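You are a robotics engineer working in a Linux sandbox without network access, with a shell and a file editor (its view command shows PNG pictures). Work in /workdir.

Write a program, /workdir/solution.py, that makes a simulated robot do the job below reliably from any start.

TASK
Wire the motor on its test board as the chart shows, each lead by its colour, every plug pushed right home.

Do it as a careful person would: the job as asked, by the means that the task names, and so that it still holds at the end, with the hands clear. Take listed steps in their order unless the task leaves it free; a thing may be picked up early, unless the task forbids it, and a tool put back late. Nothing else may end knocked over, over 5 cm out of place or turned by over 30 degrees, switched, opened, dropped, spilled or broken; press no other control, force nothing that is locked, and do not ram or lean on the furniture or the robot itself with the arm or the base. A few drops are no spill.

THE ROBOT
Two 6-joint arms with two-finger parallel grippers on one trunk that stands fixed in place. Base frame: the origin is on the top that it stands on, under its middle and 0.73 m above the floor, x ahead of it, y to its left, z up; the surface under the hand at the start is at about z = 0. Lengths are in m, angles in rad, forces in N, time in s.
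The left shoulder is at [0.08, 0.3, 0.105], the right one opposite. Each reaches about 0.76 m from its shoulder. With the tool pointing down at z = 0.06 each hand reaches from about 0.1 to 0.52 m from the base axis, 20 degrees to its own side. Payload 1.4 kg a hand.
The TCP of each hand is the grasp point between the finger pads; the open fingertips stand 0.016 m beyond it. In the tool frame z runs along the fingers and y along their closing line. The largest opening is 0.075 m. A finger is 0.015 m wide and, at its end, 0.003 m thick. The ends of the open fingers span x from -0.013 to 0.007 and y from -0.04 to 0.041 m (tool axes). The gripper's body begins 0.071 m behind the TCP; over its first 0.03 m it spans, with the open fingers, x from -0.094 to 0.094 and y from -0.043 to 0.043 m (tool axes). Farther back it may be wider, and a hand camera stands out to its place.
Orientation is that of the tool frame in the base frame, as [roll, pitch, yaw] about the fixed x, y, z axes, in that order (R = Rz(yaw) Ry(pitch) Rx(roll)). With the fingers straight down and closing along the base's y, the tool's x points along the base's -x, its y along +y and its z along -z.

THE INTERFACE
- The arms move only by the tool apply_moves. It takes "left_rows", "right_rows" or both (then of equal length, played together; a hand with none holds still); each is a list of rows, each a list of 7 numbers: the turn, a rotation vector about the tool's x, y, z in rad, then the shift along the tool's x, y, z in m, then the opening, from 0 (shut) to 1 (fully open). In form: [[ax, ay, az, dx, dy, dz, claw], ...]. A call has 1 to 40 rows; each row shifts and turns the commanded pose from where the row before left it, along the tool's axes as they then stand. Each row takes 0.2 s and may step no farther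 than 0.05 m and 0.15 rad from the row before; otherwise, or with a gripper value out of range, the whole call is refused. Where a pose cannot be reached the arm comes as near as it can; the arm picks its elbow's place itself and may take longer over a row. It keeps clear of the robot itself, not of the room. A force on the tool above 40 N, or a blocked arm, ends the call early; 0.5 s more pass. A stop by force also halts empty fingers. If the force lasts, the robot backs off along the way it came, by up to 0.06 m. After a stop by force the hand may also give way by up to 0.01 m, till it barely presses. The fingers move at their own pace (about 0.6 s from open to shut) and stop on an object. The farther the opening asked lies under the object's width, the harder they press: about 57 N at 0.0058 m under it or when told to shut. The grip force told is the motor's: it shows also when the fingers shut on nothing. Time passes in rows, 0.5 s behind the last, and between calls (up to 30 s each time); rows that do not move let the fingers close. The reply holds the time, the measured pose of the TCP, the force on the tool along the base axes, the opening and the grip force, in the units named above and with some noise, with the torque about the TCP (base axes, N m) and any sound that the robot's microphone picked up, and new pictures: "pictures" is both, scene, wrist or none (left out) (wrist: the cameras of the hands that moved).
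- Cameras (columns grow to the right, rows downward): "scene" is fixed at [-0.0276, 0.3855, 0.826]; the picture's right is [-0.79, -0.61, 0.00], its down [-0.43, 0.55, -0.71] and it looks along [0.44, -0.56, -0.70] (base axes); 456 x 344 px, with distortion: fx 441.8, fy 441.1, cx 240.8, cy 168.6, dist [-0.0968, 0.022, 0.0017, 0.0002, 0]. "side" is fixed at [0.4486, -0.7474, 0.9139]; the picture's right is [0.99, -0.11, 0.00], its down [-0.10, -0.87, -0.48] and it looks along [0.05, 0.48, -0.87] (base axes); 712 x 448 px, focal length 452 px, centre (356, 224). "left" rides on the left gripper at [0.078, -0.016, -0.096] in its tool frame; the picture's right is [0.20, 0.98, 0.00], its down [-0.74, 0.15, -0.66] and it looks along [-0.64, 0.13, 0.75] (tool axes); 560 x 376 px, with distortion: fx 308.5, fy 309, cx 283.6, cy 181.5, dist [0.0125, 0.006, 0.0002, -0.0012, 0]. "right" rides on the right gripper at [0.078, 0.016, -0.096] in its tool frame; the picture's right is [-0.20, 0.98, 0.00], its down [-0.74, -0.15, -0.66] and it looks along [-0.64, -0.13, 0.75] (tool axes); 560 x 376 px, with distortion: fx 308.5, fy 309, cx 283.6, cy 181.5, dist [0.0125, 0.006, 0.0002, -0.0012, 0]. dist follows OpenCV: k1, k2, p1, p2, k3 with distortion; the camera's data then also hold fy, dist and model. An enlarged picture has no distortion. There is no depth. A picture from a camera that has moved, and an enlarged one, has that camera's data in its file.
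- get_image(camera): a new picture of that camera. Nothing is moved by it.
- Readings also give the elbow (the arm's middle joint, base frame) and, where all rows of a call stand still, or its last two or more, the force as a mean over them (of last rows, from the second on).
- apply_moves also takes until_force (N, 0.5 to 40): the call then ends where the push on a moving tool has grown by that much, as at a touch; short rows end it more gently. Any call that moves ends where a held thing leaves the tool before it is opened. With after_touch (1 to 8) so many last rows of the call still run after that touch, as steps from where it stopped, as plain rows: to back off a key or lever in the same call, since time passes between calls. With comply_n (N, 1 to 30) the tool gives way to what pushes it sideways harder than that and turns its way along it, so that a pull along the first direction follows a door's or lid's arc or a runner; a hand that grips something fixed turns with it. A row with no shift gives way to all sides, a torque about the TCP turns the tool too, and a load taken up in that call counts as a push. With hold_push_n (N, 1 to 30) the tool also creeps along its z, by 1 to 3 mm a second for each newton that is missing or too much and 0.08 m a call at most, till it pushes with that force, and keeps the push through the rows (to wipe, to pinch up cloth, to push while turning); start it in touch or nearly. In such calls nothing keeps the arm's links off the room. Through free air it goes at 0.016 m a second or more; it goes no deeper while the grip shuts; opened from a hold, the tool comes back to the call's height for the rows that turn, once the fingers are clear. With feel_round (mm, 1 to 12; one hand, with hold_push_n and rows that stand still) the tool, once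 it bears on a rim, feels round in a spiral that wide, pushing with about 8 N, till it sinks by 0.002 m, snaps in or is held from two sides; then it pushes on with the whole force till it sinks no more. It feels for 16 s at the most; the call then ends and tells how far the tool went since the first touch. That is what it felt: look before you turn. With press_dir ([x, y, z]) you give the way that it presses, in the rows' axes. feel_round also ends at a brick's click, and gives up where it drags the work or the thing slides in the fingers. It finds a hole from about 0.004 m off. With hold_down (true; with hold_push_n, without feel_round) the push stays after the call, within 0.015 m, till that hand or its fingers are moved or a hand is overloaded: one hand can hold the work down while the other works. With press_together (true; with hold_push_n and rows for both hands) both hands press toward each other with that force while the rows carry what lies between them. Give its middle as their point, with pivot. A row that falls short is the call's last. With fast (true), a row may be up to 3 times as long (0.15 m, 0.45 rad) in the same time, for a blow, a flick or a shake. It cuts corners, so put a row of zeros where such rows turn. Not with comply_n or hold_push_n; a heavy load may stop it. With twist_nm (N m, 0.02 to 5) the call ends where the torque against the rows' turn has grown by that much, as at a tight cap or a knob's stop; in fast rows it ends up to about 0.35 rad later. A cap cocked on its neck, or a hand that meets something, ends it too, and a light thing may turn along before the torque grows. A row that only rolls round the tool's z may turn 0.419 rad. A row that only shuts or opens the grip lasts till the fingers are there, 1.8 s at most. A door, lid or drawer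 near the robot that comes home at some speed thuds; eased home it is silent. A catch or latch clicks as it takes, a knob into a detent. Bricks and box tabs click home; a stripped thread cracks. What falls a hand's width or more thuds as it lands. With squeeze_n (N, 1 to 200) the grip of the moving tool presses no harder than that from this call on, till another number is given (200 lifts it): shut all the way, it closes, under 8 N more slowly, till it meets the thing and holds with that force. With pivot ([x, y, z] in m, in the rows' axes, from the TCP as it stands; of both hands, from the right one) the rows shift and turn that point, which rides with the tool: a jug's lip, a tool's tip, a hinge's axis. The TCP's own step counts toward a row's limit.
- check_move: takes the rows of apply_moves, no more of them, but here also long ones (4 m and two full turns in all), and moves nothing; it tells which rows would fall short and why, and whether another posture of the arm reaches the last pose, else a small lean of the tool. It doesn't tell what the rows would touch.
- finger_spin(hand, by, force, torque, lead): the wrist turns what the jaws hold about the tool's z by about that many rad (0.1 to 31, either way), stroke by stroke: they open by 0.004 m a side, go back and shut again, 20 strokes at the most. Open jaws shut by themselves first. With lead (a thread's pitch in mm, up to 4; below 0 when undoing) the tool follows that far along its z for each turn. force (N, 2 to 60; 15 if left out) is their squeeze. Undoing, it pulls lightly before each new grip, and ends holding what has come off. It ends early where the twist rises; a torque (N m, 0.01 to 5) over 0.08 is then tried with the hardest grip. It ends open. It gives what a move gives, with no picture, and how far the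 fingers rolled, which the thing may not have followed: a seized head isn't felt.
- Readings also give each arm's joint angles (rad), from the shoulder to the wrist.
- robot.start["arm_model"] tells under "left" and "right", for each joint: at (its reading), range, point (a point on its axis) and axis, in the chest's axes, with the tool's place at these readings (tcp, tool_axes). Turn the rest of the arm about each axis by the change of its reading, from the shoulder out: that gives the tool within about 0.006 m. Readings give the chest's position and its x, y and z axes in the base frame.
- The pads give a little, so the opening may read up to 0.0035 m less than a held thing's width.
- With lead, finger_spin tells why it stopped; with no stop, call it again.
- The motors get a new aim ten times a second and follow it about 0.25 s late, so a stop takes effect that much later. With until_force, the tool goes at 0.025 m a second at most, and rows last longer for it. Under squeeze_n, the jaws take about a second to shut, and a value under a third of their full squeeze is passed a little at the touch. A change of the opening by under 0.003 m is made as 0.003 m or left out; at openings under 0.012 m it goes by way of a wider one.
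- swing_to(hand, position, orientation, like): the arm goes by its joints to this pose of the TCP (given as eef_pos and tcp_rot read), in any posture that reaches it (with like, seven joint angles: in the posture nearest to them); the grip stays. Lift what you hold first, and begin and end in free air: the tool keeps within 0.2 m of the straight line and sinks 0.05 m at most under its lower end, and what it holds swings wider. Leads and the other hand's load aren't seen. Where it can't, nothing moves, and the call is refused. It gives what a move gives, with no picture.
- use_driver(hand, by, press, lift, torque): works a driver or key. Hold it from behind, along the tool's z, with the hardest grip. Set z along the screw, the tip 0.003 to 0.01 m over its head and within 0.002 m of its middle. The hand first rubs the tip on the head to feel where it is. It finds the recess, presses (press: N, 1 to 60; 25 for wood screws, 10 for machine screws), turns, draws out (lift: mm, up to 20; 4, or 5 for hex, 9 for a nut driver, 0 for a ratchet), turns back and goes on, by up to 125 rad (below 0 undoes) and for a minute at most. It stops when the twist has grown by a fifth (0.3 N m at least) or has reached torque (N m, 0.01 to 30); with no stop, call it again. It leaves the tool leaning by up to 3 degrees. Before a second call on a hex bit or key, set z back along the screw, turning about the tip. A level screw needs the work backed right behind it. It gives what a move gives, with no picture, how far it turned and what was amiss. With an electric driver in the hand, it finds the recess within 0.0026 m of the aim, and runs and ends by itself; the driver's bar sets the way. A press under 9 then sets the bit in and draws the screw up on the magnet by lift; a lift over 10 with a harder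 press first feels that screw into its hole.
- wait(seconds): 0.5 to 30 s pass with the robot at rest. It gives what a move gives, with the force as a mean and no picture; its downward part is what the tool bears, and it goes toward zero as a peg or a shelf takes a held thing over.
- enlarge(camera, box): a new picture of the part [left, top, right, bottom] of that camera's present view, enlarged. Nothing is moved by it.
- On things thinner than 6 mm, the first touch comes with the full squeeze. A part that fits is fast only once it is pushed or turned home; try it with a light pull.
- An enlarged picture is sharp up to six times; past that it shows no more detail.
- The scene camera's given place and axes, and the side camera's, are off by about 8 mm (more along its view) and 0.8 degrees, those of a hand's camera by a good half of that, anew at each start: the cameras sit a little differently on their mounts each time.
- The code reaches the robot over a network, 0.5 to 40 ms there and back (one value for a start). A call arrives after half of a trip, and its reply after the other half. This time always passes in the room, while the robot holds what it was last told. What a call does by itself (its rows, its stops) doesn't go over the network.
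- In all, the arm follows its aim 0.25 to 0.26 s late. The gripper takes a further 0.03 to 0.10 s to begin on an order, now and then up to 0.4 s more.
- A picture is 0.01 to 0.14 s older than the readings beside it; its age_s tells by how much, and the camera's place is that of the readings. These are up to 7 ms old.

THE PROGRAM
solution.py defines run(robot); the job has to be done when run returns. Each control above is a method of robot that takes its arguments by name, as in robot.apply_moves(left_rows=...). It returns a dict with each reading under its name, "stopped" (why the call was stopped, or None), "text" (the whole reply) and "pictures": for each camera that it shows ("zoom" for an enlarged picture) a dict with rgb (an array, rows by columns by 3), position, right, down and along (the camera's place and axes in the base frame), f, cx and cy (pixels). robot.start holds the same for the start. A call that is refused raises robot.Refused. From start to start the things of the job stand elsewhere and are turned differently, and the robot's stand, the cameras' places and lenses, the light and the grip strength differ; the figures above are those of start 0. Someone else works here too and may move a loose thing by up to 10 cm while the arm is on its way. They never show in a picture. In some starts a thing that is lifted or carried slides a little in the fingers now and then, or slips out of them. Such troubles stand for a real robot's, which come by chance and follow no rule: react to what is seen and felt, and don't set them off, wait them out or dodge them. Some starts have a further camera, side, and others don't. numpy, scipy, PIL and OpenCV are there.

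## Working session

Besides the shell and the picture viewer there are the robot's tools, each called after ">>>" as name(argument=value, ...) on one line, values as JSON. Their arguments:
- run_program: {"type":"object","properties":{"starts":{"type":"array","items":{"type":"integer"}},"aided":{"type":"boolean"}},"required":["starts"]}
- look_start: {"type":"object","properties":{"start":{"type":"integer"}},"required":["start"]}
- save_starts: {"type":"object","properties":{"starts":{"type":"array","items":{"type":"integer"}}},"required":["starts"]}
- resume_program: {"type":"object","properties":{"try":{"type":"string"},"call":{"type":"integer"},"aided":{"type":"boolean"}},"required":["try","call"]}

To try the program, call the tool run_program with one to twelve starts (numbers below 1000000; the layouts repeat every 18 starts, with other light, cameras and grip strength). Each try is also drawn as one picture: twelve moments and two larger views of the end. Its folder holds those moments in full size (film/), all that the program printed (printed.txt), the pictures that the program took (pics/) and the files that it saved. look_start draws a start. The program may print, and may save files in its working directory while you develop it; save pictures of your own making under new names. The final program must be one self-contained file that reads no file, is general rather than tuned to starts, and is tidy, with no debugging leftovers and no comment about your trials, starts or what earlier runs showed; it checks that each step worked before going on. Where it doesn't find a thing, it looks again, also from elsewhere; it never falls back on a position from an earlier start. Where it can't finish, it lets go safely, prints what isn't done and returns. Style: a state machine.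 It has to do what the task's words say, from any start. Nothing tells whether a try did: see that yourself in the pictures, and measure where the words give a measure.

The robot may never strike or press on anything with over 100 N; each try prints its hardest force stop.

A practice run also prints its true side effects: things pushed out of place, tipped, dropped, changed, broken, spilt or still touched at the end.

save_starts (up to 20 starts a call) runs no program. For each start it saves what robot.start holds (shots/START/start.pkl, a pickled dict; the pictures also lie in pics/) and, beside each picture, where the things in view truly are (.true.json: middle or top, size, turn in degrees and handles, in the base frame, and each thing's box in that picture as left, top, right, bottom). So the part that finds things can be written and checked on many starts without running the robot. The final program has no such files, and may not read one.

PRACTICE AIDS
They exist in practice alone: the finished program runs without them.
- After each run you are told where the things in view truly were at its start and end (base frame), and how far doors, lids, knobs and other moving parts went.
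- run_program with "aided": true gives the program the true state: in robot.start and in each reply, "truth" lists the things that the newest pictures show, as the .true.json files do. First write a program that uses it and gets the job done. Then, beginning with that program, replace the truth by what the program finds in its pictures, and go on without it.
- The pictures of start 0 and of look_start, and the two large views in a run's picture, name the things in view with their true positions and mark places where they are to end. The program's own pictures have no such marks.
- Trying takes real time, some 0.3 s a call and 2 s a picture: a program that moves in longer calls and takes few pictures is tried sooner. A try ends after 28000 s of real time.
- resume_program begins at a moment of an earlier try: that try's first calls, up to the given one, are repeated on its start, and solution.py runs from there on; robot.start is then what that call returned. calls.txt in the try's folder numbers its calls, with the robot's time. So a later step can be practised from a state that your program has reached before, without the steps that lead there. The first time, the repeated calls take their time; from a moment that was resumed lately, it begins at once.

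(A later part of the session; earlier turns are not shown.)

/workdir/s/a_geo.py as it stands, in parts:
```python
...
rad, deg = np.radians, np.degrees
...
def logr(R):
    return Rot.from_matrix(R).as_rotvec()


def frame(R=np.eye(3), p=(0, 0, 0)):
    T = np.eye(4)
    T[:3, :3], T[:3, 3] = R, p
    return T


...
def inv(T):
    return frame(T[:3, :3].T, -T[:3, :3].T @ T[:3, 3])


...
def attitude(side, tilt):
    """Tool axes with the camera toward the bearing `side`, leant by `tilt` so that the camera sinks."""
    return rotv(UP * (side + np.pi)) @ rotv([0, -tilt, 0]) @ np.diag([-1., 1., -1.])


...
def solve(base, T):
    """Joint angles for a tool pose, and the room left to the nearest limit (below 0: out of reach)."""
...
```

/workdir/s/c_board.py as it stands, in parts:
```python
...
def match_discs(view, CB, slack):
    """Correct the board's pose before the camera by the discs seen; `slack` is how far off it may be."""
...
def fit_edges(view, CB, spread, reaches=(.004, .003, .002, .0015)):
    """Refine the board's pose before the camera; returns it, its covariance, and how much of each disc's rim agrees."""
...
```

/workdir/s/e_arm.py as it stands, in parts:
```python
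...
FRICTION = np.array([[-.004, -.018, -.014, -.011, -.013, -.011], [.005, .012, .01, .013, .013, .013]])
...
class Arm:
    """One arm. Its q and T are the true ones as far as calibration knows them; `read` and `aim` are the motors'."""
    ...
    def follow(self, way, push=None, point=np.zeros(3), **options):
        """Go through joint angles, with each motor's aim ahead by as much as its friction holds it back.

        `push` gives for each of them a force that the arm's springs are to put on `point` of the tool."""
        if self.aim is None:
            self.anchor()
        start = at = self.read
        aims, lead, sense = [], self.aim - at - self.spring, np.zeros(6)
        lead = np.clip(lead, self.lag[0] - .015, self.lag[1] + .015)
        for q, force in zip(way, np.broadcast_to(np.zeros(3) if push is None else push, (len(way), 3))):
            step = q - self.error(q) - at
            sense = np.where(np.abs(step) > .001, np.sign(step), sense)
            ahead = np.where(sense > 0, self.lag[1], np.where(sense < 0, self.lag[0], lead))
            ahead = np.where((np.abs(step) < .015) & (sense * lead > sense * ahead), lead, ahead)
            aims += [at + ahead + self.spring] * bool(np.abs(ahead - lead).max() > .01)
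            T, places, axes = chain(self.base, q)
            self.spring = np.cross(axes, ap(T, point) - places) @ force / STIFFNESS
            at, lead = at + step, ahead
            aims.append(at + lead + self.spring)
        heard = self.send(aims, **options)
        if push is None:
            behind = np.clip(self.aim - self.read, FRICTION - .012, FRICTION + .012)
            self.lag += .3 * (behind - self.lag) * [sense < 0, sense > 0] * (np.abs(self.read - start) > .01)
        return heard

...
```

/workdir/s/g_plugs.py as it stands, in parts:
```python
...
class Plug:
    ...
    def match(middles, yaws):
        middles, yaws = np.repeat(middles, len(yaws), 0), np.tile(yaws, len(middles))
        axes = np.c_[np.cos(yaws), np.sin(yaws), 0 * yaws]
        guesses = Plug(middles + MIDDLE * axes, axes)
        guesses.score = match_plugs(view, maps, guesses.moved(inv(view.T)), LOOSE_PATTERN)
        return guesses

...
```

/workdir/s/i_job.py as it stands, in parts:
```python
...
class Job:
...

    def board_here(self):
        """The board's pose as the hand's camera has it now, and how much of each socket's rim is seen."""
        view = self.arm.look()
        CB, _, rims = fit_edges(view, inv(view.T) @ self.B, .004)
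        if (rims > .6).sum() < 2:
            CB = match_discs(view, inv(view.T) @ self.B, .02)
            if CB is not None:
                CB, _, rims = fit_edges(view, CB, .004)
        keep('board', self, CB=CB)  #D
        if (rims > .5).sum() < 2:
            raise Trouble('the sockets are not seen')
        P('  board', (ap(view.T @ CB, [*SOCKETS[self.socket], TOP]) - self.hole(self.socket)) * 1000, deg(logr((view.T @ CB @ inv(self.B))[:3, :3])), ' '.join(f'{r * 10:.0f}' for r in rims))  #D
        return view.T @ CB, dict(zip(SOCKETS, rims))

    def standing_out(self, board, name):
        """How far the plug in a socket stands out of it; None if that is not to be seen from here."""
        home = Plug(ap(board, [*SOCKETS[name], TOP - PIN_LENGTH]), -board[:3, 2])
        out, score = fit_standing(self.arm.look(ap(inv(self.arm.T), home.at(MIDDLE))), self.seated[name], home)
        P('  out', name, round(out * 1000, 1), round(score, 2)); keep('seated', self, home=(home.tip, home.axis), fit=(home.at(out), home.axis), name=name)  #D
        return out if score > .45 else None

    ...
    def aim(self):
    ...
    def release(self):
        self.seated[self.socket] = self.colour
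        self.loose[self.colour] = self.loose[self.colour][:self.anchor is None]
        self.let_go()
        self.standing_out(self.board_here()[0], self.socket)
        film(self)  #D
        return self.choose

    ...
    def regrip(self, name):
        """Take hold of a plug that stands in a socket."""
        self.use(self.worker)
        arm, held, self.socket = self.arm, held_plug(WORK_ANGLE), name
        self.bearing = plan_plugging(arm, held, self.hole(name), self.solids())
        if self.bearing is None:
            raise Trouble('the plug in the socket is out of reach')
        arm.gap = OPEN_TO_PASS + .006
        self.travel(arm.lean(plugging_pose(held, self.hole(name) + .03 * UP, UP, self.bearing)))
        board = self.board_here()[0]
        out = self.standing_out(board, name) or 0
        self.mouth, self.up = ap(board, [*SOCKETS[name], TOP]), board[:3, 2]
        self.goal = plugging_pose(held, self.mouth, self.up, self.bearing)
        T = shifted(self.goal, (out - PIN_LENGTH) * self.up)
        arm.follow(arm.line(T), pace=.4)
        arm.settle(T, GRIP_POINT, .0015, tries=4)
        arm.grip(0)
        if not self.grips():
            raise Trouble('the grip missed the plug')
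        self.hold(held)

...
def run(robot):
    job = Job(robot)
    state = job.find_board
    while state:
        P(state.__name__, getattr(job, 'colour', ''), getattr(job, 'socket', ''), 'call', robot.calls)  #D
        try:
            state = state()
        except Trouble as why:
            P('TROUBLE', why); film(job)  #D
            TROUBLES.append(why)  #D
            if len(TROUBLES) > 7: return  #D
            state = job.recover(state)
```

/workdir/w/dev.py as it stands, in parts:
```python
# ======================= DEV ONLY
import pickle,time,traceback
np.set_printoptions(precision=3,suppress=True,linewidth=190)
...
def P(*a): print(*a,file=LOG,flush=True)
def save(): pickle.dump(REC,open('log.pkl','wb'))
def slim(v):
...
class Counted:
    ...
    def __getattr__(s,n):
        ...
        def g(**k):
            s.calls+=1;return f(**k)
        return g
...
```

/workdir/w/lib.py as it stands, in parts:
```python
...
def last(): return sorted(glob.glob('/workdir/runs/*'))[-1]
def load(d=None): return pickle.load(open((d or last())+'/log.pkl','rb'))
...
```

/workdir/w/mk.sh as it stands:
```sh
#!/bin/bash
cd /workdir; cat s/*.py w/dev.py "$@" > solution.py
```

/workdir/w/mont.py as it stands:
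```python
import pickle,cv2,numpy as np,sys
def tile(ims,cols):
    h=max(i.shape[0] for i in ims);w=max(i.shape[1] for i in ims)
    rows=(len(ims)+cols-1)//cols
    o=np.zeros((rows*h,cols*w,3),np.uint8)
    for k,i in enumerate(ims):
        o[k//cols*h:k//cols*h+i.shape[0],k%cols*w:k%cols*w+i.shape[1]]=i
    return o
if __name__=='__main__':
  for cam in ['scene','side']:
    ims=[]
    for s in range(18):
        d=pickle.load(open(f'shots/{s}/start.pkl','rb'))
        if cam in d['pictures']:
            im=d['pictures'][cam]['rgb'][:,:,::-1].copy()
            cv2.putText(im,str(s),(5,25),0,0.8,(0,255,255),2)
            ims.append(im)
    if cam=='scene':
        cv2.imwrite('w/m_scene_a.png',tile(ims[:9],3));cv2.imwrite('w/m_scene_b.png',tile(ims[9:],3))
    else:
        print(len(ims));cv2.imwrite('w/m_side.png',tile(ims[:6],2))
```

>>> run_program(starts=[13])

```text
start 13: the program ran to its end; ended at 387 s after 232 calls; force stops 0; side effects: tb brown lead a is still touched; tb brown lead is still touched; picture: runs/032_start13/film.png
truly, at the start (base frame, m): brown lead middle [0.406, -0.268, 0.002]; brown plug middle [0.396, -0.154, 0.006], turned 2.0 degrees; brown plug middle [0.432, -0.157, 0.006], turned -2.0 degrees; blue lead middle [0.194, -0.201, 0.003]; blue plug middle [0.134, -0.103, 0.006], turned 23.0 degrees; blue plug middle [0.167, -0.09, 0.006], turned 21.0 degrees; green lead middle [0.532, -0.261, 0.002]; green plug middle [0.486, -0.156, 0.006], turned 21.0 degrees; green plug middle [0.52, -0.147, 0.006], turned 17.0 degrees; red lead middle [0.359, -0.196, 0.002]; red plug middle [0.343, -0.082, 0.006], turned 62.0 degrees; red plug middle [0.379, -0.083, 0.006], turned 173.0 degrees; white lead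 middle [0.239, -0.214, 0.003]; white plug middle [0.227, -0.1, 0.006], turned 1.0 degrees; white plug middle [0.262, -0.102, 0.006], turned -3.0 degrees; motor test board middle [0.292, 0.136, 0.048], turned -90.0 degrees
truly, at the end (base frame, m): brown lead middle [0.338, 0.291, 0.082]; brown plug middle [0.305, 0.243, 0.08], turned 122.0 degrees; brown plug middle [0.332, 0.402, 0.006], turned 166.0 degrees; blue lead middle [0.194, -0.201, 0.003]; blue plug middle [0.134, -0.103, 0.006], turned 23.0 degrees; blue plug middle [0.167, -0.09, 0.006], turned 21.0 degrees; green lead middle [0.532, -0.261, 0.002]; green plug middle [0.486, -0.156, 0.006], turned 21.0 degrees; green plug middle [0.52, -0.147, 0.006], turned 17.0 degrees; red lead middle [0.359, -0.196, 0.002]; red plug middle [0.343, -0.082, 0.006], turned 62.0 degrees; red plug middle [0.379, -0.083, 0.006], turned 173.0 degrees; white lead middle [0.239, -0.214, 0.003]; white plug middle [0.227, -0.1, 0.006], turned 1.0 degrees; white plug middle [0.262, -0.102, 0.006], turned -3.0 degrees; motor test board middle [0.292, 0.136, 0.048], turned -90.0 degrees
```

```bash
cd /workdir; cat runs/032_start13/log.txt; python3 w/f.py - film 4 .55
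```

```text
find_board   call 0
cal left 8 0.81 True [-0.777 -0.175 -1.394 -0.954 -0.077 -0.019] [0.297 0.131] -91.56707299826941
read_chart  None call 20
chart 0.79 [0.569 0.126 0.   ] -88.81687558164147 {'brown': ['L', 'U1'], 'blue': ['N', 'U2'], 'green': ['PE', 'E'], 'red': ['Z1', 'C1'], 'white': ['Z2', 'C2']}
choose  None call 20
seek brown L call 20
plan brown L call 22
  plan left [0.291 0.105 0.006] 176 1.56 1 [ 0.  0. 35.]
approach brown L call 22
  lying [1.177 4.27  0.   ] 0 1.76 fit [ 0.025 -4.758 -4.362] [ 0.969 -0.307] 0.65
pick brown L call 25
  lying [-2.641  6.545  4.362] -1 1.76 fit [ 0.496 -7.189 -4.296] [ 0.765 -0.146] 0.58
  gap 0.018000000000000002
  grip 0.0105 [-4.838 -0.507 14.789] 124
hoist brown L call 37
  spot [-0.34  0.04  0.  ]
rear brown L call 51
lay brown L call 51
  laid [-0.24  -0.03   0.006] 30
choose brown L call 56
seek brown L call 56
plan brown L call 58
  plan left [-0.233 -0.042  0.006] -94 1.6 1 [0. 0. 0.]
approach brown L call 58
  lying [ 2.783 -1.352 -0.   ] 0 1.63 fit [-1.338 -0.298  0.337] [-1.858 -0.172] 0.74
pick brown L call 61
  lying [ 2.613 -0.508 -0.337] 1 1.71 fit [-2.114 -0.107  0.097] [-0.815 -0.227] 0.78
  gap 0.028
  grip 0.0036 [ 10.598 -12.153   9.359] 93
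TROUBLE the grip missed the plug
choose brown L call 80
seek brown L call 80
plan brown L call 82
  plan left [-0.244 -0.047  0.006] -104 1.6 1 [0. 0. 0.]
approach brown L call 82
  lying [0.104 1.208 0.   ] 5 1.7 fit [0.826 0.268 3.103] [ -0.907 -13.474] 0.66
pick brown L call 85
  lying [-0.981  0.804 -3.103] 2 1.72 fit [ 0.712 -0.11   3.565] [ -1.88  -13.439] 0.7
  gap 0.028
  grip 0.0054 [ 13.72  -15.617   4.819] 79
TROUBLE the grip missed the plug
choose brown L call 104
seek brown L call 104
plan brown L call 106
  plan left [-0.261 -0.039  0.006] -73 1.58 1 [0. 0. 0.]
approach brown L call 106
  lying [-0.695 -3.519  0.   ] -11 1.74 fit [1.821 0.671 0.538] [ -2.102 -14.451] 0.6
pick brown L call 109
  lying [-1.232 -2.025 -0.538] 1 1.69 fit [0.241 0.192 3.163] [ -1.565 -13.193] 0.61
  gap 0.028
  grip 0.009 [12.633 -7.192  6.411] 80
rear brown L call 125
  site [-0.167  0.01   0.002] 0 [68.    12.302]
  wall [14.4  5.7]
  arc 3.5:64/16 3.9:62/17 4.5:57/19 4.8:54/22 5.3:52/24 5.9:46/27 6.0:43/30 6.4:36/34 6.3:18/42
TROUBLE the plug is gone from the fingers
choose brown L call 146
seek brown L call 146
plan brown L call 148
  plan left [-0.447  0.029  0.006] 179 1.65 -1 [ 0.  0. 20.]
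approach brown L call 148
  lying [ 1.81  -2.165  0.   ] 1 1.73 fit [-0.552 -0.377 -0.414] [-0.446  0.887] 0.75
pick brown L call 151
  lying [-1.147  0.697  0.414] 0 1.72 fit [-0.362  0.471 -1.119] [-0.135  0.797] 0.71
  gap 0.028
  grip 0.0102 [0.453 0.412 9.877] -70
rear brown L call 167
  site [-0.167  0.07   0.002] 0 [68.    -1.981]
  wall [3.1 0.8]
  arc 3.5:57/9 2.8:52/12 3.1:49/13 3.6:37/17 2.8:36/18 3.5:32/19 4.0:20/25 3.2:18/21 3.9:12/20
  held [ 2.479 -3.495 36.51 ] [15.671 -2.451] 0.21
TROUBLE the plug in the hand is not seen
lay brown L call 188
  laid [-0.24   0.     0.006] 0
choose brown L call 193
seek brown L call 193
plan brown L call 195
  plan left [-0.209 -0.064  0.006] -112 1.45 1 [0. 0. 0.]
approach brown L call 195
  lying [ 3.708 -0.35  -0.   ] 2 1.54 fit [-1.389  1.674  6.718] [  1.156 -19.786] 0.53
pick brown L call 198
  lying [ 1.284 -0.187 -6.718] 2 1.56 fit [-2.095  0.738  7.484] [ -1.291 -20.408] 0.61
  gap 0.028
  grip 0.0105 [ 3.575 -1.892  0.445] 70
rear brown L call 214
  site [-0.167 -0.035  0.002] 0 [57.699 12.   ]
  wall [3.8 9. ]
  arc 3.5:44/18 2.6:35/22 2.1:27/24 1.9:16/26
  held [16.975  0.31  32.682] [26.969 -0.174] 0.6
hover brown L call 228
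  held [16.862  0.348 33.144] [27.64  -0.159] 0.55
  both [16.83   0.362 33.171] [27.542 -0.148] 0.61
aim brown L call 231
Traceback (most recent call last):
  File "solution.py", line 1665, in run
    try:_run(Counted(robot))
        ~~~~^^^^^^^^^^^^^^^^
  File "solution.py", line 1627, in run
    state = state()
  File "solution.py", line 1482, in aim
    arm, board = self.arm, self.board_here()[0]
                           ~~~~~~~~~~~~~~~^^
  File "solution.py", line 1256, in board_here
    P('  board', (ap(view.T @ CB, [*SOCKETS[self.socket], TOP]) - self.hole(self.socket)) * 1000, deg(logr((view.T @ CB @ inv(self.B))[:3, :3])), ' '.join(f'{r * 10:.0f}' for r in rims))  #D
                     ~~~~~~~^~~~
ValueError: matmul: Input operand 1 does not have enough dimensions (has 0, gufunc core with signature (n?,k),(k,m?)->(n?,m?) requires 1)

cpu 34.731860697
/workdir/runs/032_start13 14
```

View /workdir/w/a.png

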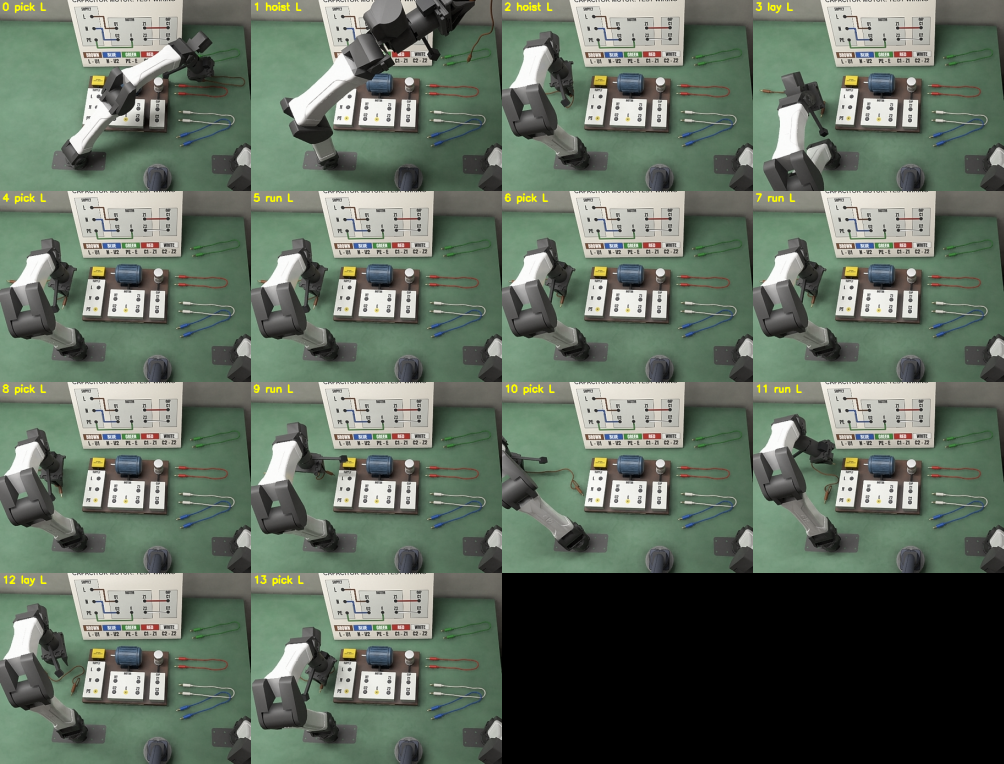

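```bash
cd /workdir; python3 w/f.py - lying,picked,held,board 5 .5 0,1,2,4,5,7,8,11,13,14,15,17,18,19,21
```

```text
/workdir/runs/032_start13 22
```

View /workdir/w/a.png

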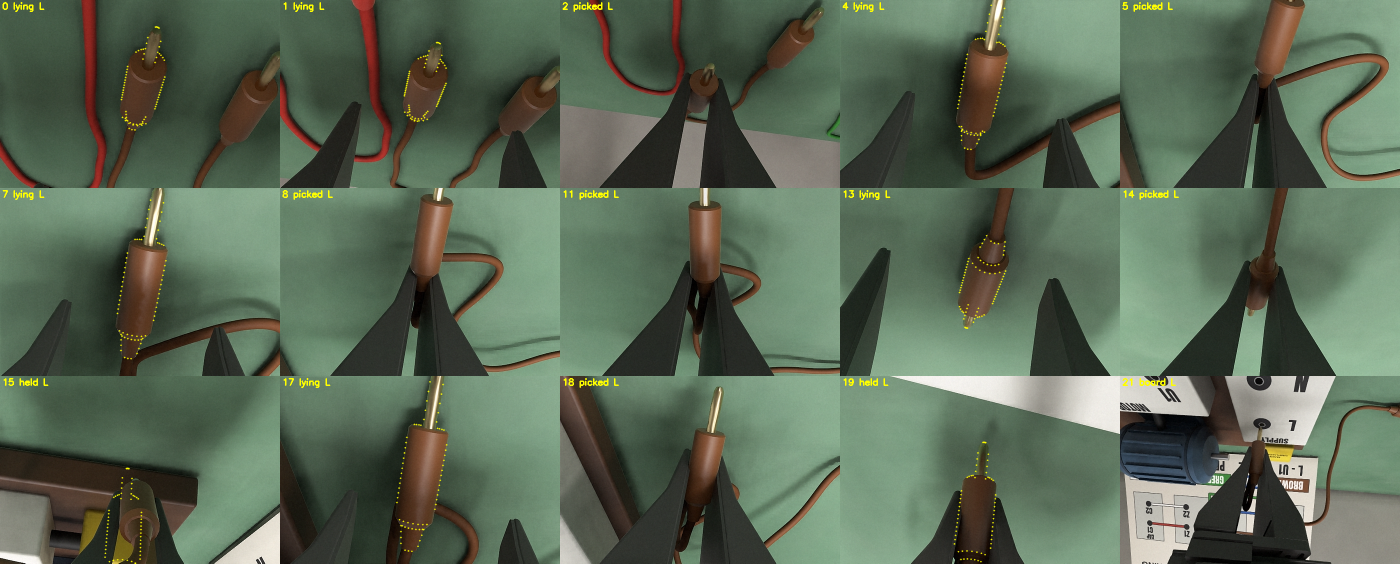

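```bash
cd /workdir; python3 - <<'E'
def sub(f,a,b,n=1):
    s=open(f).read();assert s.count(a)>=1,(f,a);open(f,'w').write(s.replace(a,b) if n==0 else s.replace(a,b,n))
sub('w/dev.py',"            s.calls+=1;return f(**k)","""            s.calls+=1;r=f(**k)
            if n not in('get_image','enlarge'):
                odd=[l for l in r['text'].split('\\n') if not re.match(r'(left|right)[_ ]|t:|chest',l)]
                CALLS.append((s.calls,n,{a:(len(b) if 'rows' in a else b) for a,b in k.items()},odd,{a:b for a,b in r.items() if a not in('text','pictures')}))
            return r""")
sub('w/dev.py',"import pickle,time,traceback","import pickle,time,traceback,re\nCALLS=[];AIMS=[]")
sub('w/dev.py',"def save(): pickle.dump(REC,open('log.pkl','wb'))","""def save(): pickle.dump(REC,open('log.pkl','wb'));pickle.dump((CALLS,AIMS),open('calls.pkl','wb'))
_send=Arm.send
def _send2(self,*a,**k):
    r=_send(self,*a,**k);AIMS.append((self.robot.calls,self.aim.copy(),self.read.copy(),self.spring.copy(),self.lag.copy()));return r
Arm.send=_send2""")
sub('s/i_job.py',"""        if (rims > .6).sum() < 2:
            CB = match_discs(view, inv(view.T) @ self.B, .02)
            if CB is not None:
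                CB, _, rims = fit_edges(view, CB, .004)
""","""        if (rims > .6).sum() < 2:
            moved = match_discs(view, inv(view.T) @ self.B, .02)
            if moved is not None:
                CB, _, rims = max((CB, _, rims), fit_edges(view, moved, .004), key=lambda fit: fit[2].sum())
""")
sub('s/i_job.py',"        if (rims > .5).sum() < 2:","        if rims[rims > .3].sum() < .9:")
sub('s/i_job.py',"len(TROUBLES) > 7","len(TROUBLES) > STOP")
sub('w/dev.py',"CALLS=[]","STOP=7;CALLS=[]")
E
echo "STOP=0" > w/o.py; bash w/mk.sh w/o.py
```

```text
(no output)
```

>>> run_program(starts=[13])

```text
start 13: the program ran to its end; ended at 197 s after 114 calls; force stops 0; side effects: none; picture: runs/033_start13/film.png
truly, at the start (base frame, m): brown lead middle [0.406, -0.268, 0.002]; brown plug middle [0.396, -0.154, 0.006], turned 2.0 degrees; brown plug middle [0.432, -0.157, 0.006], turned -2.0 degrees; blue lead middle [0.194, -0.201, 0.003]; blue plug middle [0.134, -0.103, 0.006], turned 23.0 degrees; blue plug middle [0.167, -0.09, 0.006], turned 21.0 degrees; green lead middle [0.532, -0.261, 0.002]; green plug middle [0.486, -0.156, 0.006], turned 21.0 degrees; green plug middle [0.52, -0.147, 0.006], turned 17.0 degrees; red lead middle [0.359, -0.196, 0.002]; red plug middle [0.343, -0.082, 0.006], turned 62.0 degrees; red plug middle [0.379, -0.083, 0.006], turned 173.0 degrees; white lead middle [0.239, -0.214, 0.003]; white plug middle [0.227, -0.1, 0.006], turned 1.0 degrees; white plug middle [0.262, -0.102, 0.006], turned -3.0 degrees; motor test board middle [0.292, 0.136, 0.048], turned -90.0 degrees
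truly, at the end (base frame, m): brown lead middle [0.34, 0.313, 0.052]; brown plug middle [0.303, 0.244, 0.061], turned -148.0 degrees; brown plug middle [0.327, 0.462, 0.006], turned -170.0 degrees; blue lead middle [0.194, -0.201, 0.003]; blue plug middle [0.134, -0.103, 0.006], turned 23.0 degrees; blue plug middle [0.167, -0.09, 0.006], turned 21.0 degrees; green lead middle [0.532, -0.261, 0.002]; green plug middle [0.486, -0.156, 0.006], turned 21.0 degrees; green plug middle [0.52, -0.147, 0.006], turned 17.0 degrees; red lead middle [0.359, -0.196, 0.002]; red plug middle [0.343, -0.082, 0.006], turned 62.0 degrees; red plug middle [0.379, -0.083, 0.006], turned 173.0 degrees; white lead middle [0.239, -0.214, 0.003]; white plug middle [0.227, -0.1, 0.006], turned 1.0 degrees; white plug middle [0.262, -0.102, 0.006], turned -3.0 degrees; motor test board middle [0.292, 0.136, 0.048], turned -90.0 degrees
```

```bash
cd /workdir; tail -n +14 runs/033_start13/log.txt | cut -c1-220; cat > w/c.py <<'E'
# c.py run first last
exec(open('/workdir/w/lib.py').read())
d=last() if sys.argv[1]=='-' else glob.glob(f'/workdir/runs/{sys.argv[1]}*')[0]
C,A=pickle.load(open(d+'/calls.pkl','rb'));A={a[0]:a for a in A}
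for n,name,k,odd,r in C:
    if int(sys.argv[2])<=n<=int(sys.argv[3]):
        h='left' if 'left_rows' in k or k.get('hand')=='left' else 'right'
        print(n,k.get(h+'_rows',name),((A[n][1]-A[n][2]-A[n][3])*1000).round().astype(int) if n in A else '',np.round(r[h+'_contact_force']).astype(int),' '.join(odd)[:int(sys.argv[4]) if len(sys.argv)>4 else 200])
E
python3 w/c.py - 48 80
```

```text
  grip 0.0105 [-3.495 -0.107 14.37 ] 125
hoist brown L call 35
  spot [-0.34  0.04  0.  ]
rear brown L call 49
lay brown L call 49
  laid [-0.24  -0.03   0.006] 30
choose brown L call 54
seek brown L call 54
plan brown L call 56
  plan left [-0.236 -0.055  0.006] -103 1.57 1 [0. 0. 0.]
approach brown L call 56
  lying [ 2.179 -0.639  0.   ] -4 1.63 fit [-1.855 -0.198  0.608] [1.285 1.434] 0.73
pick brown L call 59
  lying [ 2.435 -0.353 -0.608] 0 1.66 fit [-2.399 -0.1    0.628] [0.246 1.426] 0.77
  gap 0.028
  grip 0.0105 [ 2.    -1.894  8.967] 92
rear brown L call 75
  site [-0.167 -0.005  0.002] 0 [68.   24.23]
  wall [-0.2  1.6]
  arc 3.5:62/20 3.5:51/25 2.9:40/29 2.3:30/33 1.7:18/37 1.5:13/39
  held [12.018  0.904 47.732] [29.04   0.627] 0.67
hover brown L call 91
  held [12.158  0.622 47.474] [28.79   0.285] 0.7
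  both [12.065  0.73  47.629] [28.918  0.416] 0.72
aim brown L call 94
  board [-1.001  0.268 -1.446] [ 0.341  0.079 -0.102] 10 6 0 4 0 0 0 0 0 0
  aimed 1.2 [-0.3 -0.9 -2.2  0.2  0.9  0.1]
enter brown L call 104
  enter [-0.1 -0.6  5.8 -0.1  0.4  0.1]
  8 N [ 0.6 -0.6 11.5 -0.3 -0.5 -0.2]
press brown L call 106
  press 15:16.3/10.3 18:20.2/15.0* 21:20.5/17.7 [ 3.2 -1.5 20.5 -0.6 -1.4 -0.3]
release brown L call 110
TROUBLE the sockets are not seen
cpu 21.062818628
48 7 [-10  13   5 -19  -8   1] [0 0 0] 
50 9 [ -3  -7  18 -36   1 -11] [ 1 -1  1] 
51 9 [ -2   7  18 -17  -8  -7] [-1  0  3] 
52 5 [ -1   7  14 -13  -7  -8] [-1 -1  6] 
53 8 [  0 -23 -48  67  -5  -6] [ 1  0 -1] 
55 8 [  2  16 -56  43  -2   3] [ 0 -1  0] 
57 9 [-11  -7 -14  29   8   5] [-1  0  0] 
60 6 [-11 -13 -11  33   6  -1] [0 1 0] 
63 3 [ -7 -13  -7  31   5 -19] [0 0 0] 
64 3 [ -3 -32  -7  47   6 -21] [0 0 0] 
65 3 [ -8 -32  -6  48   5 -15] [1 0 1] 
66 3 [ -8 -30  -7  50   6   3] [1 0 0] 
67 3 [ -4 -33  -6  47   6   0] [0 0 0] 
68 3 [-10 -32  -6  46   5 -17] [0 0 0] 
69 3 [ -9 -32  -6  45   5 -22] [0 0 0] 
70 3 [-10 -32  -6  46   5 -19] [ 1  0 -1] 
71 7 [ -7   1  14   1   3 -12] [ 0  0 12] 
72 5 [ -9   3  13   3   7 -12] [ 1  0 15] 
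73 7 [ -5 -28 -41  50   3 -11] [ 0 -1  0] 
76 24 [-13 -28 -40  55  17 -32] [ 0  1 -2] 
77 6 [ -7 -12   6   0  10 -24] [-2  0  5] 
78 3 [ -6 -33   2  31   6 -21] [0 0 3] 
79 3 [ -1 -33  -2  40 -14   2] [ 2 -1  2] 
80 3 [-13 -38  -2  46 -12 -30] [1 0 2] 
```

```bash
cd /workdir; python3 w/c.py - 1 48 | cut -c1-60; python3 w/c.py - 81 120| cut -c1-160; python3 -c "
import pickle
C,A=pickle.load(open('runs/033_start13/calls.pkl','rb'));print(C[30][4].keys())
for a in A[28:42]:print(a[0],a[1].round(2),a[4][:,1:4].round(3).tolist())"
```

```text
1 swing_to  [0 1 0] 
2 8 [  4   3  20 -42 -12 -12] [0 0 2] 
3 9 [ -8   9   6 -17   9  -6] [0 0 1] 
4 swing_to  [0 0 0] 
5 15 [  6   0  10  10 -13  20] [0 0 1] 
7 9 [ 6 -3 11 -4  6 -1] [0 0 0] 
9 20 [  9   9 -18   7 -10  -7] [-1  1 -1] 
11 12 [ -5  -8  14 -13  17 -10] [0 0 1] 
13 10 [  5  13 -17  -9  -7   7] [-1  1 -2] 
15 16 [  7  17 -23  13 -12  14] [-1  2 -1] 
17 14 [ -1 -16  15  -5 -15   9] [1 1 0] 
19 11 [  5  13 -25  16  12   0] [0 1 0] 
21 13 [  8  16  -2 -14   4  -4] [-1  3 -2] 
23 11 [ -1  14  -8 -21 -12   4] [-2  1  0] 
26 7 [ -3  23   3  -5  12 -12] [0 0 1] 
29 2 [ -4  17  -3 -13  10 -14] [0 0 0] 
30 2 [ -4  18  -5 -10   9 -13] [-2  1  0] 
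31 6 [-13  35 -23 -23   9  -7] [-2  6  5] 
32 5 [ -8  28 -11 -25  10  -5] [-3  4  4] 
33 10 [ -6  20 -54  36   8  -5] [-2  2  0] 
36 14 [ -1 -24   0 -13  15 -20] [ 1 -2  0] 
37 11 [ -9 -20 -26  20  16 -13] [ 1 -2 -1] 
38 9 [ -2  -5 -33 -15   7  13] [ 0 -1  1] 
39 9 [  1 -13   1 -33 -13   9] [1 0 1] 
40 6 [  1 -12  -1 -26 -12   9] [ 1 -2  0] 
42 40  [ 0 -1  0] 
43 24 [ -7  -3 -15  23   8  -8] [1 0 0] 
44 16 [-17   3  14   9  21  -2] [ 0  0 -1] 
45 8 [-15  -8   2 -21  16 -14] [0 1 1] 
46 10 [-15  13  10  11   9 -19] [0 1 1] 
47 10 [-10  14   9 -10   9 -16] [0 1 1] 
48 7 [-10  13   5 -19  -8   1] [0 0 0] 
81 7 [-12 -35  -9  47 -12 -20] [1 4 1] 
82 5 [-12 -26 -12  47 -10 -17] [0 3 1] 
83 5 [-16 -26 -44  54   8 -29] [0 3 0] 
84 4 [-13 -30 -33  40  -7 -25] [-1  3  1] 
85 4 [-12 -32 -38  46   9 -24] [0 2 0] 
86 4 [-16 -30 -44  55  -6 -30] [-1  2  0] 
87 7 [ -1 -30 -35  44  -8  -3] [0 2 0] 
88 6 [  0 -31 -44  42 -18   1] [-1  3 -2] 
89 5 [  0 -31 -43  40 -16   0] [ 0  0 -1] 
90 8 [  0 -28 -38  42  -5   5] [ 0  0 -1] 
92 26 [-18  -9 -23  14  -6  13] [2 0 0] 
93 8 [-17  -1 -16  20   2  -2] [1 0 1] 
96 5 [-17 -19 -14  27  22 -24] [1 0 1] 
97 3 [ -6 -15 -15  37  17 -18] [ 0 -1  0] 
98 3 [-15 -10 -17  48  15   3] [1 0 0] 
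99 3 [-16 -11 -18  47  15 -20] [1 0 1] 
100 2 [-13 -10 -19  46  14 -17] [0 0 1] 
101 3 [-12 -11 -19  45  13   5] [0 0 0] 
102 3 [ -4  -8 -25  46  13 -14] [ 1 -1  1] 
103 3 [ -9  -8 -24  38  13   4] [0 0 1] 
104 2 [ -6  -8 -24  37  15  -1] [ 1 -1  0] 
105 8 [-11  11  -9   9  13 -23] [-2  0  7] 
106 5 [ -9  -8 -15  18   9 -17] [-1  0 10] 
107 5 [ -9 -15 -27  28   9 -17] [ 0  0 10] 
108 3 [-10 -22 -36  37   9 -16] [-1  0 15] heard: snap
109 3 [ -9 -21 -37  37   7 -15] [ 0  0 18] 
110 10 [-11  -8 -35  45   8 -14] [ 0  0 -3] 
111 5 [-12  -8 -34  44  12 -16] [-1 -1  0] 
112 8 [-12  -8 -46  52  13 -15] [ 0  0 -1] 
dict_keys(['stopped', 't', 'left_eef_pos', 'left_tcp_rot', 'left_contact_force', 'left_wrist_torque', 'left_finger_gap', 'left_gripper_force', 'left_joint angles', 'left_elbow', 'right_eef_pos', 'right_tcp_rot', 'right_contact_force', 'right_wrist_torque', 'right_finger_gap', 'right_gripper_force', 'right_joint angles', 'right_elbow', "left joints allow a turn about the tool's z of", 'chest position', 'chest axes'])
48 [ 0.21  0.12  0.33  1.15 -0.01  0.01] [[-0.01, -0.019, -0.015], [0.013, 0.006, 0.014]]
50 [ 0.34 -0.51  0.95  0.6   0.01 -0.01] [[-0.01, -0.019, -0.016], [0.013, 0.006, 0.014]]
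51 [ 0.33 -0.43  1.09  0.4  -0.01 -0.01] [[-0.009, -0.019, -0.018], [0.013, 0.009, 0.014]]
52 [ 0.33 -0.43  1.09  0.4  -0.01 -0.01] [[-0.009, -0.019, -0.018], [0.011, 0.012, 0.014]]
53 [ 0.33 -0.58  0.92  0.7  -0.01 -0.01] [[-0.009, -0.019, -0.018], [0.011, 0.012, 0.014]]
55 [ 0.4  -0.25  0.31  1.44 -0.01  0.07] [[-0.013, -0.021, -0.018], [0.011, 0.012, 0.018]]
57 [ 0.24 -0.1   0.55  1.15  0.01  0.49] [[-0.013, -0.023, -0.018], [0.013, 0.012, 0.02]]
60 [ 0.23 -0.07  0.67  1.    0.01  0.52] [[-0.013, -0.023, -0.012], [0.009, 0.008, 0.02]]
63 [ 0.23 -0.07  0.7   0.94  0.01  0.5 ] [[-0.013, -0.023, -0.008], [0.006, 0.005, 0.02]]
64 [ 0.24 -0.08  0.7   0.96  0.01  0.5 ] [[-0.013, -0.023, -0.005], [0.006, 0.003, 0.02]]
65 [ 0.23 -0.08  0.7   0.96  0.01  0.5 ] [[-0.013, -0.023, -0.005], [0.006, 0.003, 0.02]]
66 [ 0.23 -0.08  0.7   0.96  0.01  0.52] [[-0.013, -0.023, -0.005], [0.006, 0.003, 0.02]]
67 [ 0.24 -0.08  0.7   0.96  0.01  0.52] [[-0.013, -0.023, -0.005], [0.006, 0.003, 0.02]]
68 [ 0.23 -0.08  0.7   0.96  0.01  0.5 ] [[-0.013, -0.023, -0.005], [0.006, 0.003, 0.02]]
```

```bash
cd /workdir; python3 - <<'E'
def sub(f,a,b,n=1):
    s=open(f).read();assert s.count(a)>=1,(f,a);open(f,'w').write(s.replace(a,b) if n==0 else s.replace(a,b,n))
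sub('w/dev.py',"if not re.match(r'(left|right)[_ ]|t:|chest',l)]","if l.split(':')[0] not in r]")
E
cat > w/o.py <<'E'
def run(robot):
    import pickle
    for i in range(2):
        r=robot.wait(seconds=.5);P(r['text'])
E
bash w/mk.sh w/o.py; sed -n 48,54p runs/033_start13/calls.txt; python3 w/f.py - board 2 .9
```

```text
48 101.0 s apply_moves
49 101.1 s enlarge
50 104.3 s apply_moves
51 106.6 s apply_moves
52 108.3 s apply_moves
53 109.9 s apply_moves
54 109.9 s enlarge
/workdir/runs/033_start13 2
```

View /workdir/w/a.png

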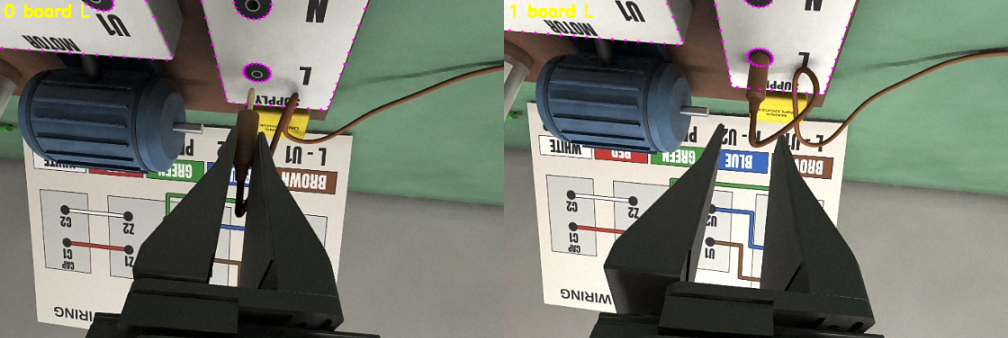

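```bash
cd /workdir; cat > w/ed.py <<'E'
def sub(f,a,b,n=1):
    f='/workdir/'+f;s=open(f).read();assert s.count(a)>=1,(f,a);open(f,'w').write(s.replace(a,b) if n==0 else s.replace(a,b,n))
def between(f,a,b,new):
    f='/workdir/'+f;s=open(f).read();i=s.index(a);j=s.index(b,i+1) if b else len(s);open(f,'w').write(s[:i]+new+s[j:])
E
python3 - <<'E'
exec(open('w/ed.py').read())
sub('s/e_arm.py',"""        if push is None:
            behind = np.clip(self.aim - self.read, FRICTION - .012, FRICTION + .012)
            self.lag += .3 * (behind - self.lag) * [sense < 0, sense > 0] * (np.abs(self.read - start) > .01)
""","""        behind = self.aim - self.read
        if push is None and ((behind < FRICTION[0] - .02) | (behind > FRICTION[1] + .02)).any():
            self.aim = None
        elif push is None:
            behind = np.clip(behind, FRICTION - .012, FRICTION + .012)
            self.lag += .3 * (behind - self.lag) * [sense < 0, sense > 0] * (np.abs(self.read - start) > .01)
""")
sub('s/i_job.py',"def board_here(self):","def board_here(self, least=.9):")
sub('s/i_job.py',"rims[rims > .3].sum() < .9:","rims[rims > .25].sum() < least:")
sub('s/i_job.py',"self.standing_out(self.board_here()[0], self.socket)","self.standing_out(self.board_here(0)[0], self.socket)")
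sub('s/i_job.py',"        board = self.board_here()[0]\n        out =","        board = self.board_here(0)[0]\n        out =")
E
echo "STOP=4" > w/o.py; bash w/mk.sh w/o.py
```

```text
(no output)
```

>>> run_program(starts=[13])

```text
start 13: the program ran to its end; ended at 188 s after 108 calls; force stops 0; side effects: none; picture: runs/034_start13/film.png
truly, at the start (base frame, m): brown lead middle [0.406, -0.268, 0.002]; brown plug middle [0.396, -0.154, 0.006], turned 2.0 degrees; brown plug middle [0.432, -0.157, 0.006], turned -2.0 degrees; blue lead middle [0.194, -0.201, 0.003]; blue plug middle [0.134, -0.103, 0.006], turned 23.0 degrees; blue plug middle [0.167, -0.09, 0.006], turned 21.0 degrees; green lead middle [0.532, -0.261, 0.002]; green plug middle [0.486, -0.156, 0.006], turned 21.0 degrees; green plug middle [0.52, -0.147, 0.006], turned 17.0 degrees; red lead middle [0.359, -0.196, 0.002]; red plug middle [0.343, -0.082, 0.006], turned 62.0 degrees; red plug middle [0.379, -0.083, 0.006], turned 173.0 degrees; white lead middle [0.239, -0.214, 0.003]; white plug middle [0.227, -0.1, 0.006], turned 1.0 degrees; white plug middle [0.262, -0.102, 0.006], turned -3.0 degrees; motor test board middle [0.292, 0.136, 0.048], turned -90.0 degrees
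truly, at the end (base frame, m): brown lead middle [0.386, 0.289, 0.039]; brown plug middle [0.383, 0.195, 0.024], turned -62.0 degrees; brown plug middle [0.325, 0.438, 0.007], turned -171.0 degrees; blue lead middle [0.194, -0.201, 0.003]; blue plug middle [0.134, -0.103, 0.006], turned 23.0 degrees; blue plug middle [0.167, -0.09, 0.006], turned 21.0 degrees; green lead middle [0.532, -0.261, 0.002]; green plug middle [0.486, -0.156, 0.006], turned 21.0 degrees; green plug middle [0.52, -0.147, 0.006], turned 17.0 degrees; red lead middle [0.359, -0.196, 0.002]; red plug middle [0.343, -0.082, 0.006], turned 62.0 degrees; red plug middle [0.379, -0.083, 0.006], turned 173.0 degrees; white lead middle [0.239, -0.214, 0.003]; white plug middle [0.227, -0.1, 0.006], turned 1.0 degrees; white plug middle [0.262, -0.102, 0.006], turned -3.0 degrees; motor test board middle [0.292, 0.136, 0.048], turned -90.0 degrees
solution.py:47: RuntimeWarning: invalid value encountered in divide
  return np.asarray(v, float) / np.linalg.norm(v, axis=-1, keepdims=True)
```

```bash
cd /workdir; tail -n +16 runs/034_start13/log.txt | cut -c1-220; python3 w/c.py - 46 66 400;python3 w/c.py - 96 110 400;  python3 w/f.py - held,board 4 .7
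```

```text
  spot [-0.34  0.04  0.  ]
rear brown L call 52
lay brown L call 52
  laid [-0.24  -0.03   0.006] 30
choose brown L call 57
seek brown L call 57
plan brown L call 60
  plan left [-0.235 -0.021  0.006] -68 1.59 1 [0. 0. 0.]
approach brown L call 60
  lying [ 0.171 -1.992  0.   ] 0 1.67 fit [-1.168 -0.425  1.06 ] [-3.    -3.085] 0.67
pick brown L call 64
  lying [ 1.752 -0.365 -1.06 ] 3 1.7 fit [-1.292 -0.553  1.02 ] [-2.842 -3.2  ] 0.73
  gap 0.028
  grip 0.0105 [-4.215 -1.984  7.642] 86
rear brown L call 73
  site [-0.167 -0.035  0.002] 0 [68.    18.428]
  wall [-0.1  0.4]
  arc 3.5:53/20 2.5:42/28 1.9:34/31 1.6:27/34 1.5:20/33
  held [16.038  0.338 35.8  ] [37.192 -0.074] 0.55
hover brown L call 86
  held [15.797  0.39  36.302] [38.     0.098] 0.58
  both [15.837  0.389 36.222] [37.926  0.2  ] 0.62
aim brown L call 89
  board [-1.709  0.573 -1.125] [0.33  0.042 0.035] 10 6 0 0 0 0 0 0 0 0
  aimed 0.8 [-0.5 -0.1 -4.8  0.4 -0.   0.2]
enter brown L call 94
  enter [ 0.7 -0.5  5.  -0.  -0.5 -0.2]
  8 N [ 1.4 -0.7 10.5 -0.2 -0.8 -0.3]
press brown L call 96
  press 15:11.5/9.8 18:12.5/8.6 21:12.5/8.7 24:12.6/10.0 27:12.6/10.5 30:12.6/8.9 33:12.6/9.6 [ 1.9 -0.7 12.6 -0.5 -1.  -0.3]
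release brown L call 104
  board [-0.  0.  0.] [ 0. -0.  0.] 0 0 0 0 0 0 0 0 0 0
Traceback (most recent call last):
  File "solution.py", line 1677, in run
    try:_run(Counted(robot))
        ~~~~^^^^^^^^^^^^^^^^
  File "solution.py", line 1630, in run
    state = state()
  File "solution.py", line 1542, in release
    self.standing_out(self.board_here(0)[0], self.socket)
    ~~~~~~~~~~~~~~~~~^^^^^^^^^^^^^^^^^^^^^^^^^^^^^^^^^^^^
  File "solution.py", line 1265, in standing_out
    out, score = fit_standing(self.arm.look(ap(inv(self.arm.T), home.at(MIDDLE))), self.seated[name], home)
                 ~~~~~~~~~~~~^^^^^^^^^^^^^^^^^^^^^^^^^^^^^^^^^^^^^^^^^^^^^^^^^^^^^^^^^^^^^^^^^^^^^^^^^^^^^^
  File "solution.py", line 901, in fit_standing
    plug = max((fit_plug(view, [image], Plug(home.at(out), home.axis), marks[:, marks[0, :, 0] > PIN_LENGTH - 1e-4], penalty)
  File "solution.py", line 901, in <genexpr>
    plug = max((fit_plug(view, [image], Plug(home.at(out), home.axis), marks[:, marks[0, :, 0] > PIN_LENGTH - 1e-4], penalty)
                ~~~~~~~~^^^^^^^^^^^^^^^^^^^^^^^^^^^^^^^^^^^^^^^^^^^^^^^^^^^^^^^^^^^^^^^^^^^^^^^^^^^^^^^^^^^^^^^^^^^^^^^^^^^^^
  File "solution.py", line 866, in fit_plug
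    fit = least_squares(misses, np.zeros(6), x_scale=[.001] * 3 + [.02] * 3, method='lm', ftol=1e-3)
ValueError: Residuals are not finite in the initial point.

cpu 22.398672708
46 23 [-5 -6 -6 14  7 -6] [0 0 1] 
47 16 [-5  3 12 13 10  1] [0 1 1] 
48 8 [ -5 -11  13 -26  -6  11] [1 1 1] 
49 10 [-7 11 11 10 11  6] [0 0 0] 
50 9 [ -6  13  12  -9  -1 -10] [0 0 1] 
51 7 [ -7  12   9 -19  11  -9] [0 0 1] 
53 9 [ 10 -11  15 -28 -10   0] [1 0 0] 
54 6 [ 14   9  19 -18   0  12] [0 0 1] 
55 5 [ 14   9  14 -13   0  13] [-1 -2  4] 
56 8 [ 14 -36 -43  68  -1  14] [ 0 -1 -1] 
58 swing_to  [0 0 0] 
59 8 [ -1  28 -38  19  17   1] [-1 -1 -1] 
61 swing_to  [-1  0  0] 
62 7 [ -5   5  16 -17   9 -12] [ 0  0 -1] 
65 7 [ -5   9  13 -10  -9   9] [0 1 0] 
96 5 [ -5  -3   5  -9   8 -12] [0 0 7] 
97 5 [ 4 -6  4 -8 -4 -6] [-1  0 10] 
98 4 [  1  -8   2  -6   1 -10] [-1  0  9] 
99 4 [  1  -8   2  -6   1 -10] [-1  1  9] 
100 4 [  1  -8   2  -5   1 -10] [ 0  1 10] 
101 4 [  1  -8   2  -5   1 -10] [ 0  0 10] 
102 4 [  1  -8   2  -4   1 -10] [0 2 9] 
103 4 [  1  -8   2  -4   1 -10] [-1  1 10] 
104 17 [  6  91  58 145  -6  -4] [ 1  0 -1] 
105 5 [  5  90  60 148  -6  -5] [-1  0 -1] 
106 13 [  9 147  -9 202  -7  -6] [0 0 0] 
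/workdir/runs/034_start13 4
```

View /workdir/w/a.png

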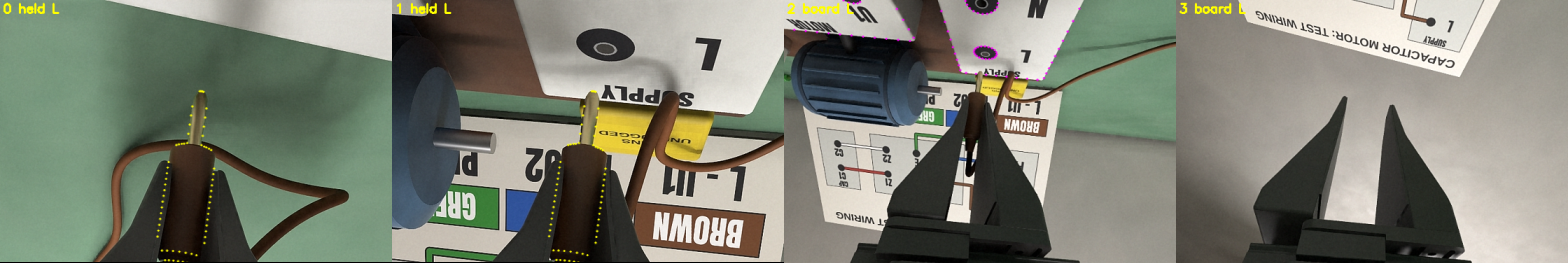

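```bash
cd /workdir; python3 - <<'E'
import pickle,numpy as np
C,A=pickle.load(open('runs/034_start13/calls.pkl','rb'))
for a in A:
    if a[0] in(53,54,55,56,96,97,98,99,103):print(a[0],a[1].round(3).tolist(),a[2].round(3).tolist())
E
cat > w/o.py <<'E'
def run(robot):
    arm=Arm(robot,'left')
    def ask(T):
        d=inv(arm.read_pose)@T
        return robot.check_move(left_rows=[[*logr(d[:3,:3]),*d[:3,3],1.]])['text']
    for r,z,tilt in((.3,.08,38),(.25,.08,38),(.22,.08,38),(.2,.08,38),(.22,.01,30),(.19,.01,0),(.15,.01,0),(.2,.04,10)):
        T=frame(attitude(np.pi,rad(tilt)),arm.base+[r,0,z])
        P(r,z,tilt,solve(arm.base,T)[0],ask(T))
E
bash w/mk.sh w/o.py
```

```text
53 [0.336, -0.512, 0.954, 0.602, -0.008, -0.01] [0.327, -0.502, 0.939, 0.63, 0.002, -0.01]
54 [0.347, -0.424, 1.092, 0.403, -0.008, 0.005] [0.332, -0.433, 1.072, 0.421, -0.008, -0.007]
55 [0.347, -0.424, 1.092, 0.403, -0.008, 0.005] [0.333, -0.433, 1.077, 0.416, -0.008, -0.008]
56 [0.348, -0.577, 0.928, 0.697, -0.009, 0.006] [0.334, -0.542, 0.971, 0.628, -0.008, -0.008]
96 [-0.233, -0.515, 0.969, 0.604, 0.017, -0.019] [-0.228, -0.535, 0.927, 0.549, 0.008, -0.007]
97 [-0.233, -0.494, 1.001, 0.659, 0.016, -0.019] [-0.237, -0.532, 0.928, 0.548, 0.02, -0.013]
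98 [-0.233, -0.486, 1.015, 0.682, 0.013, -0.02] [-0.233, -0.53, 0.93, 0.546, 0.015, -0.01]
99 [-0.232, -0.477, 1.029, 0.705, 0.014, -0.02] [-0.233, -0.53, 0.93, 0.546, 0.015, -0.01]
103 [-0.232, -0.442, 1.084, 0.8, 0.013, -0.02] [-0.233, -0.53, 0.931, 0.545, 0.015, -0.01]
```

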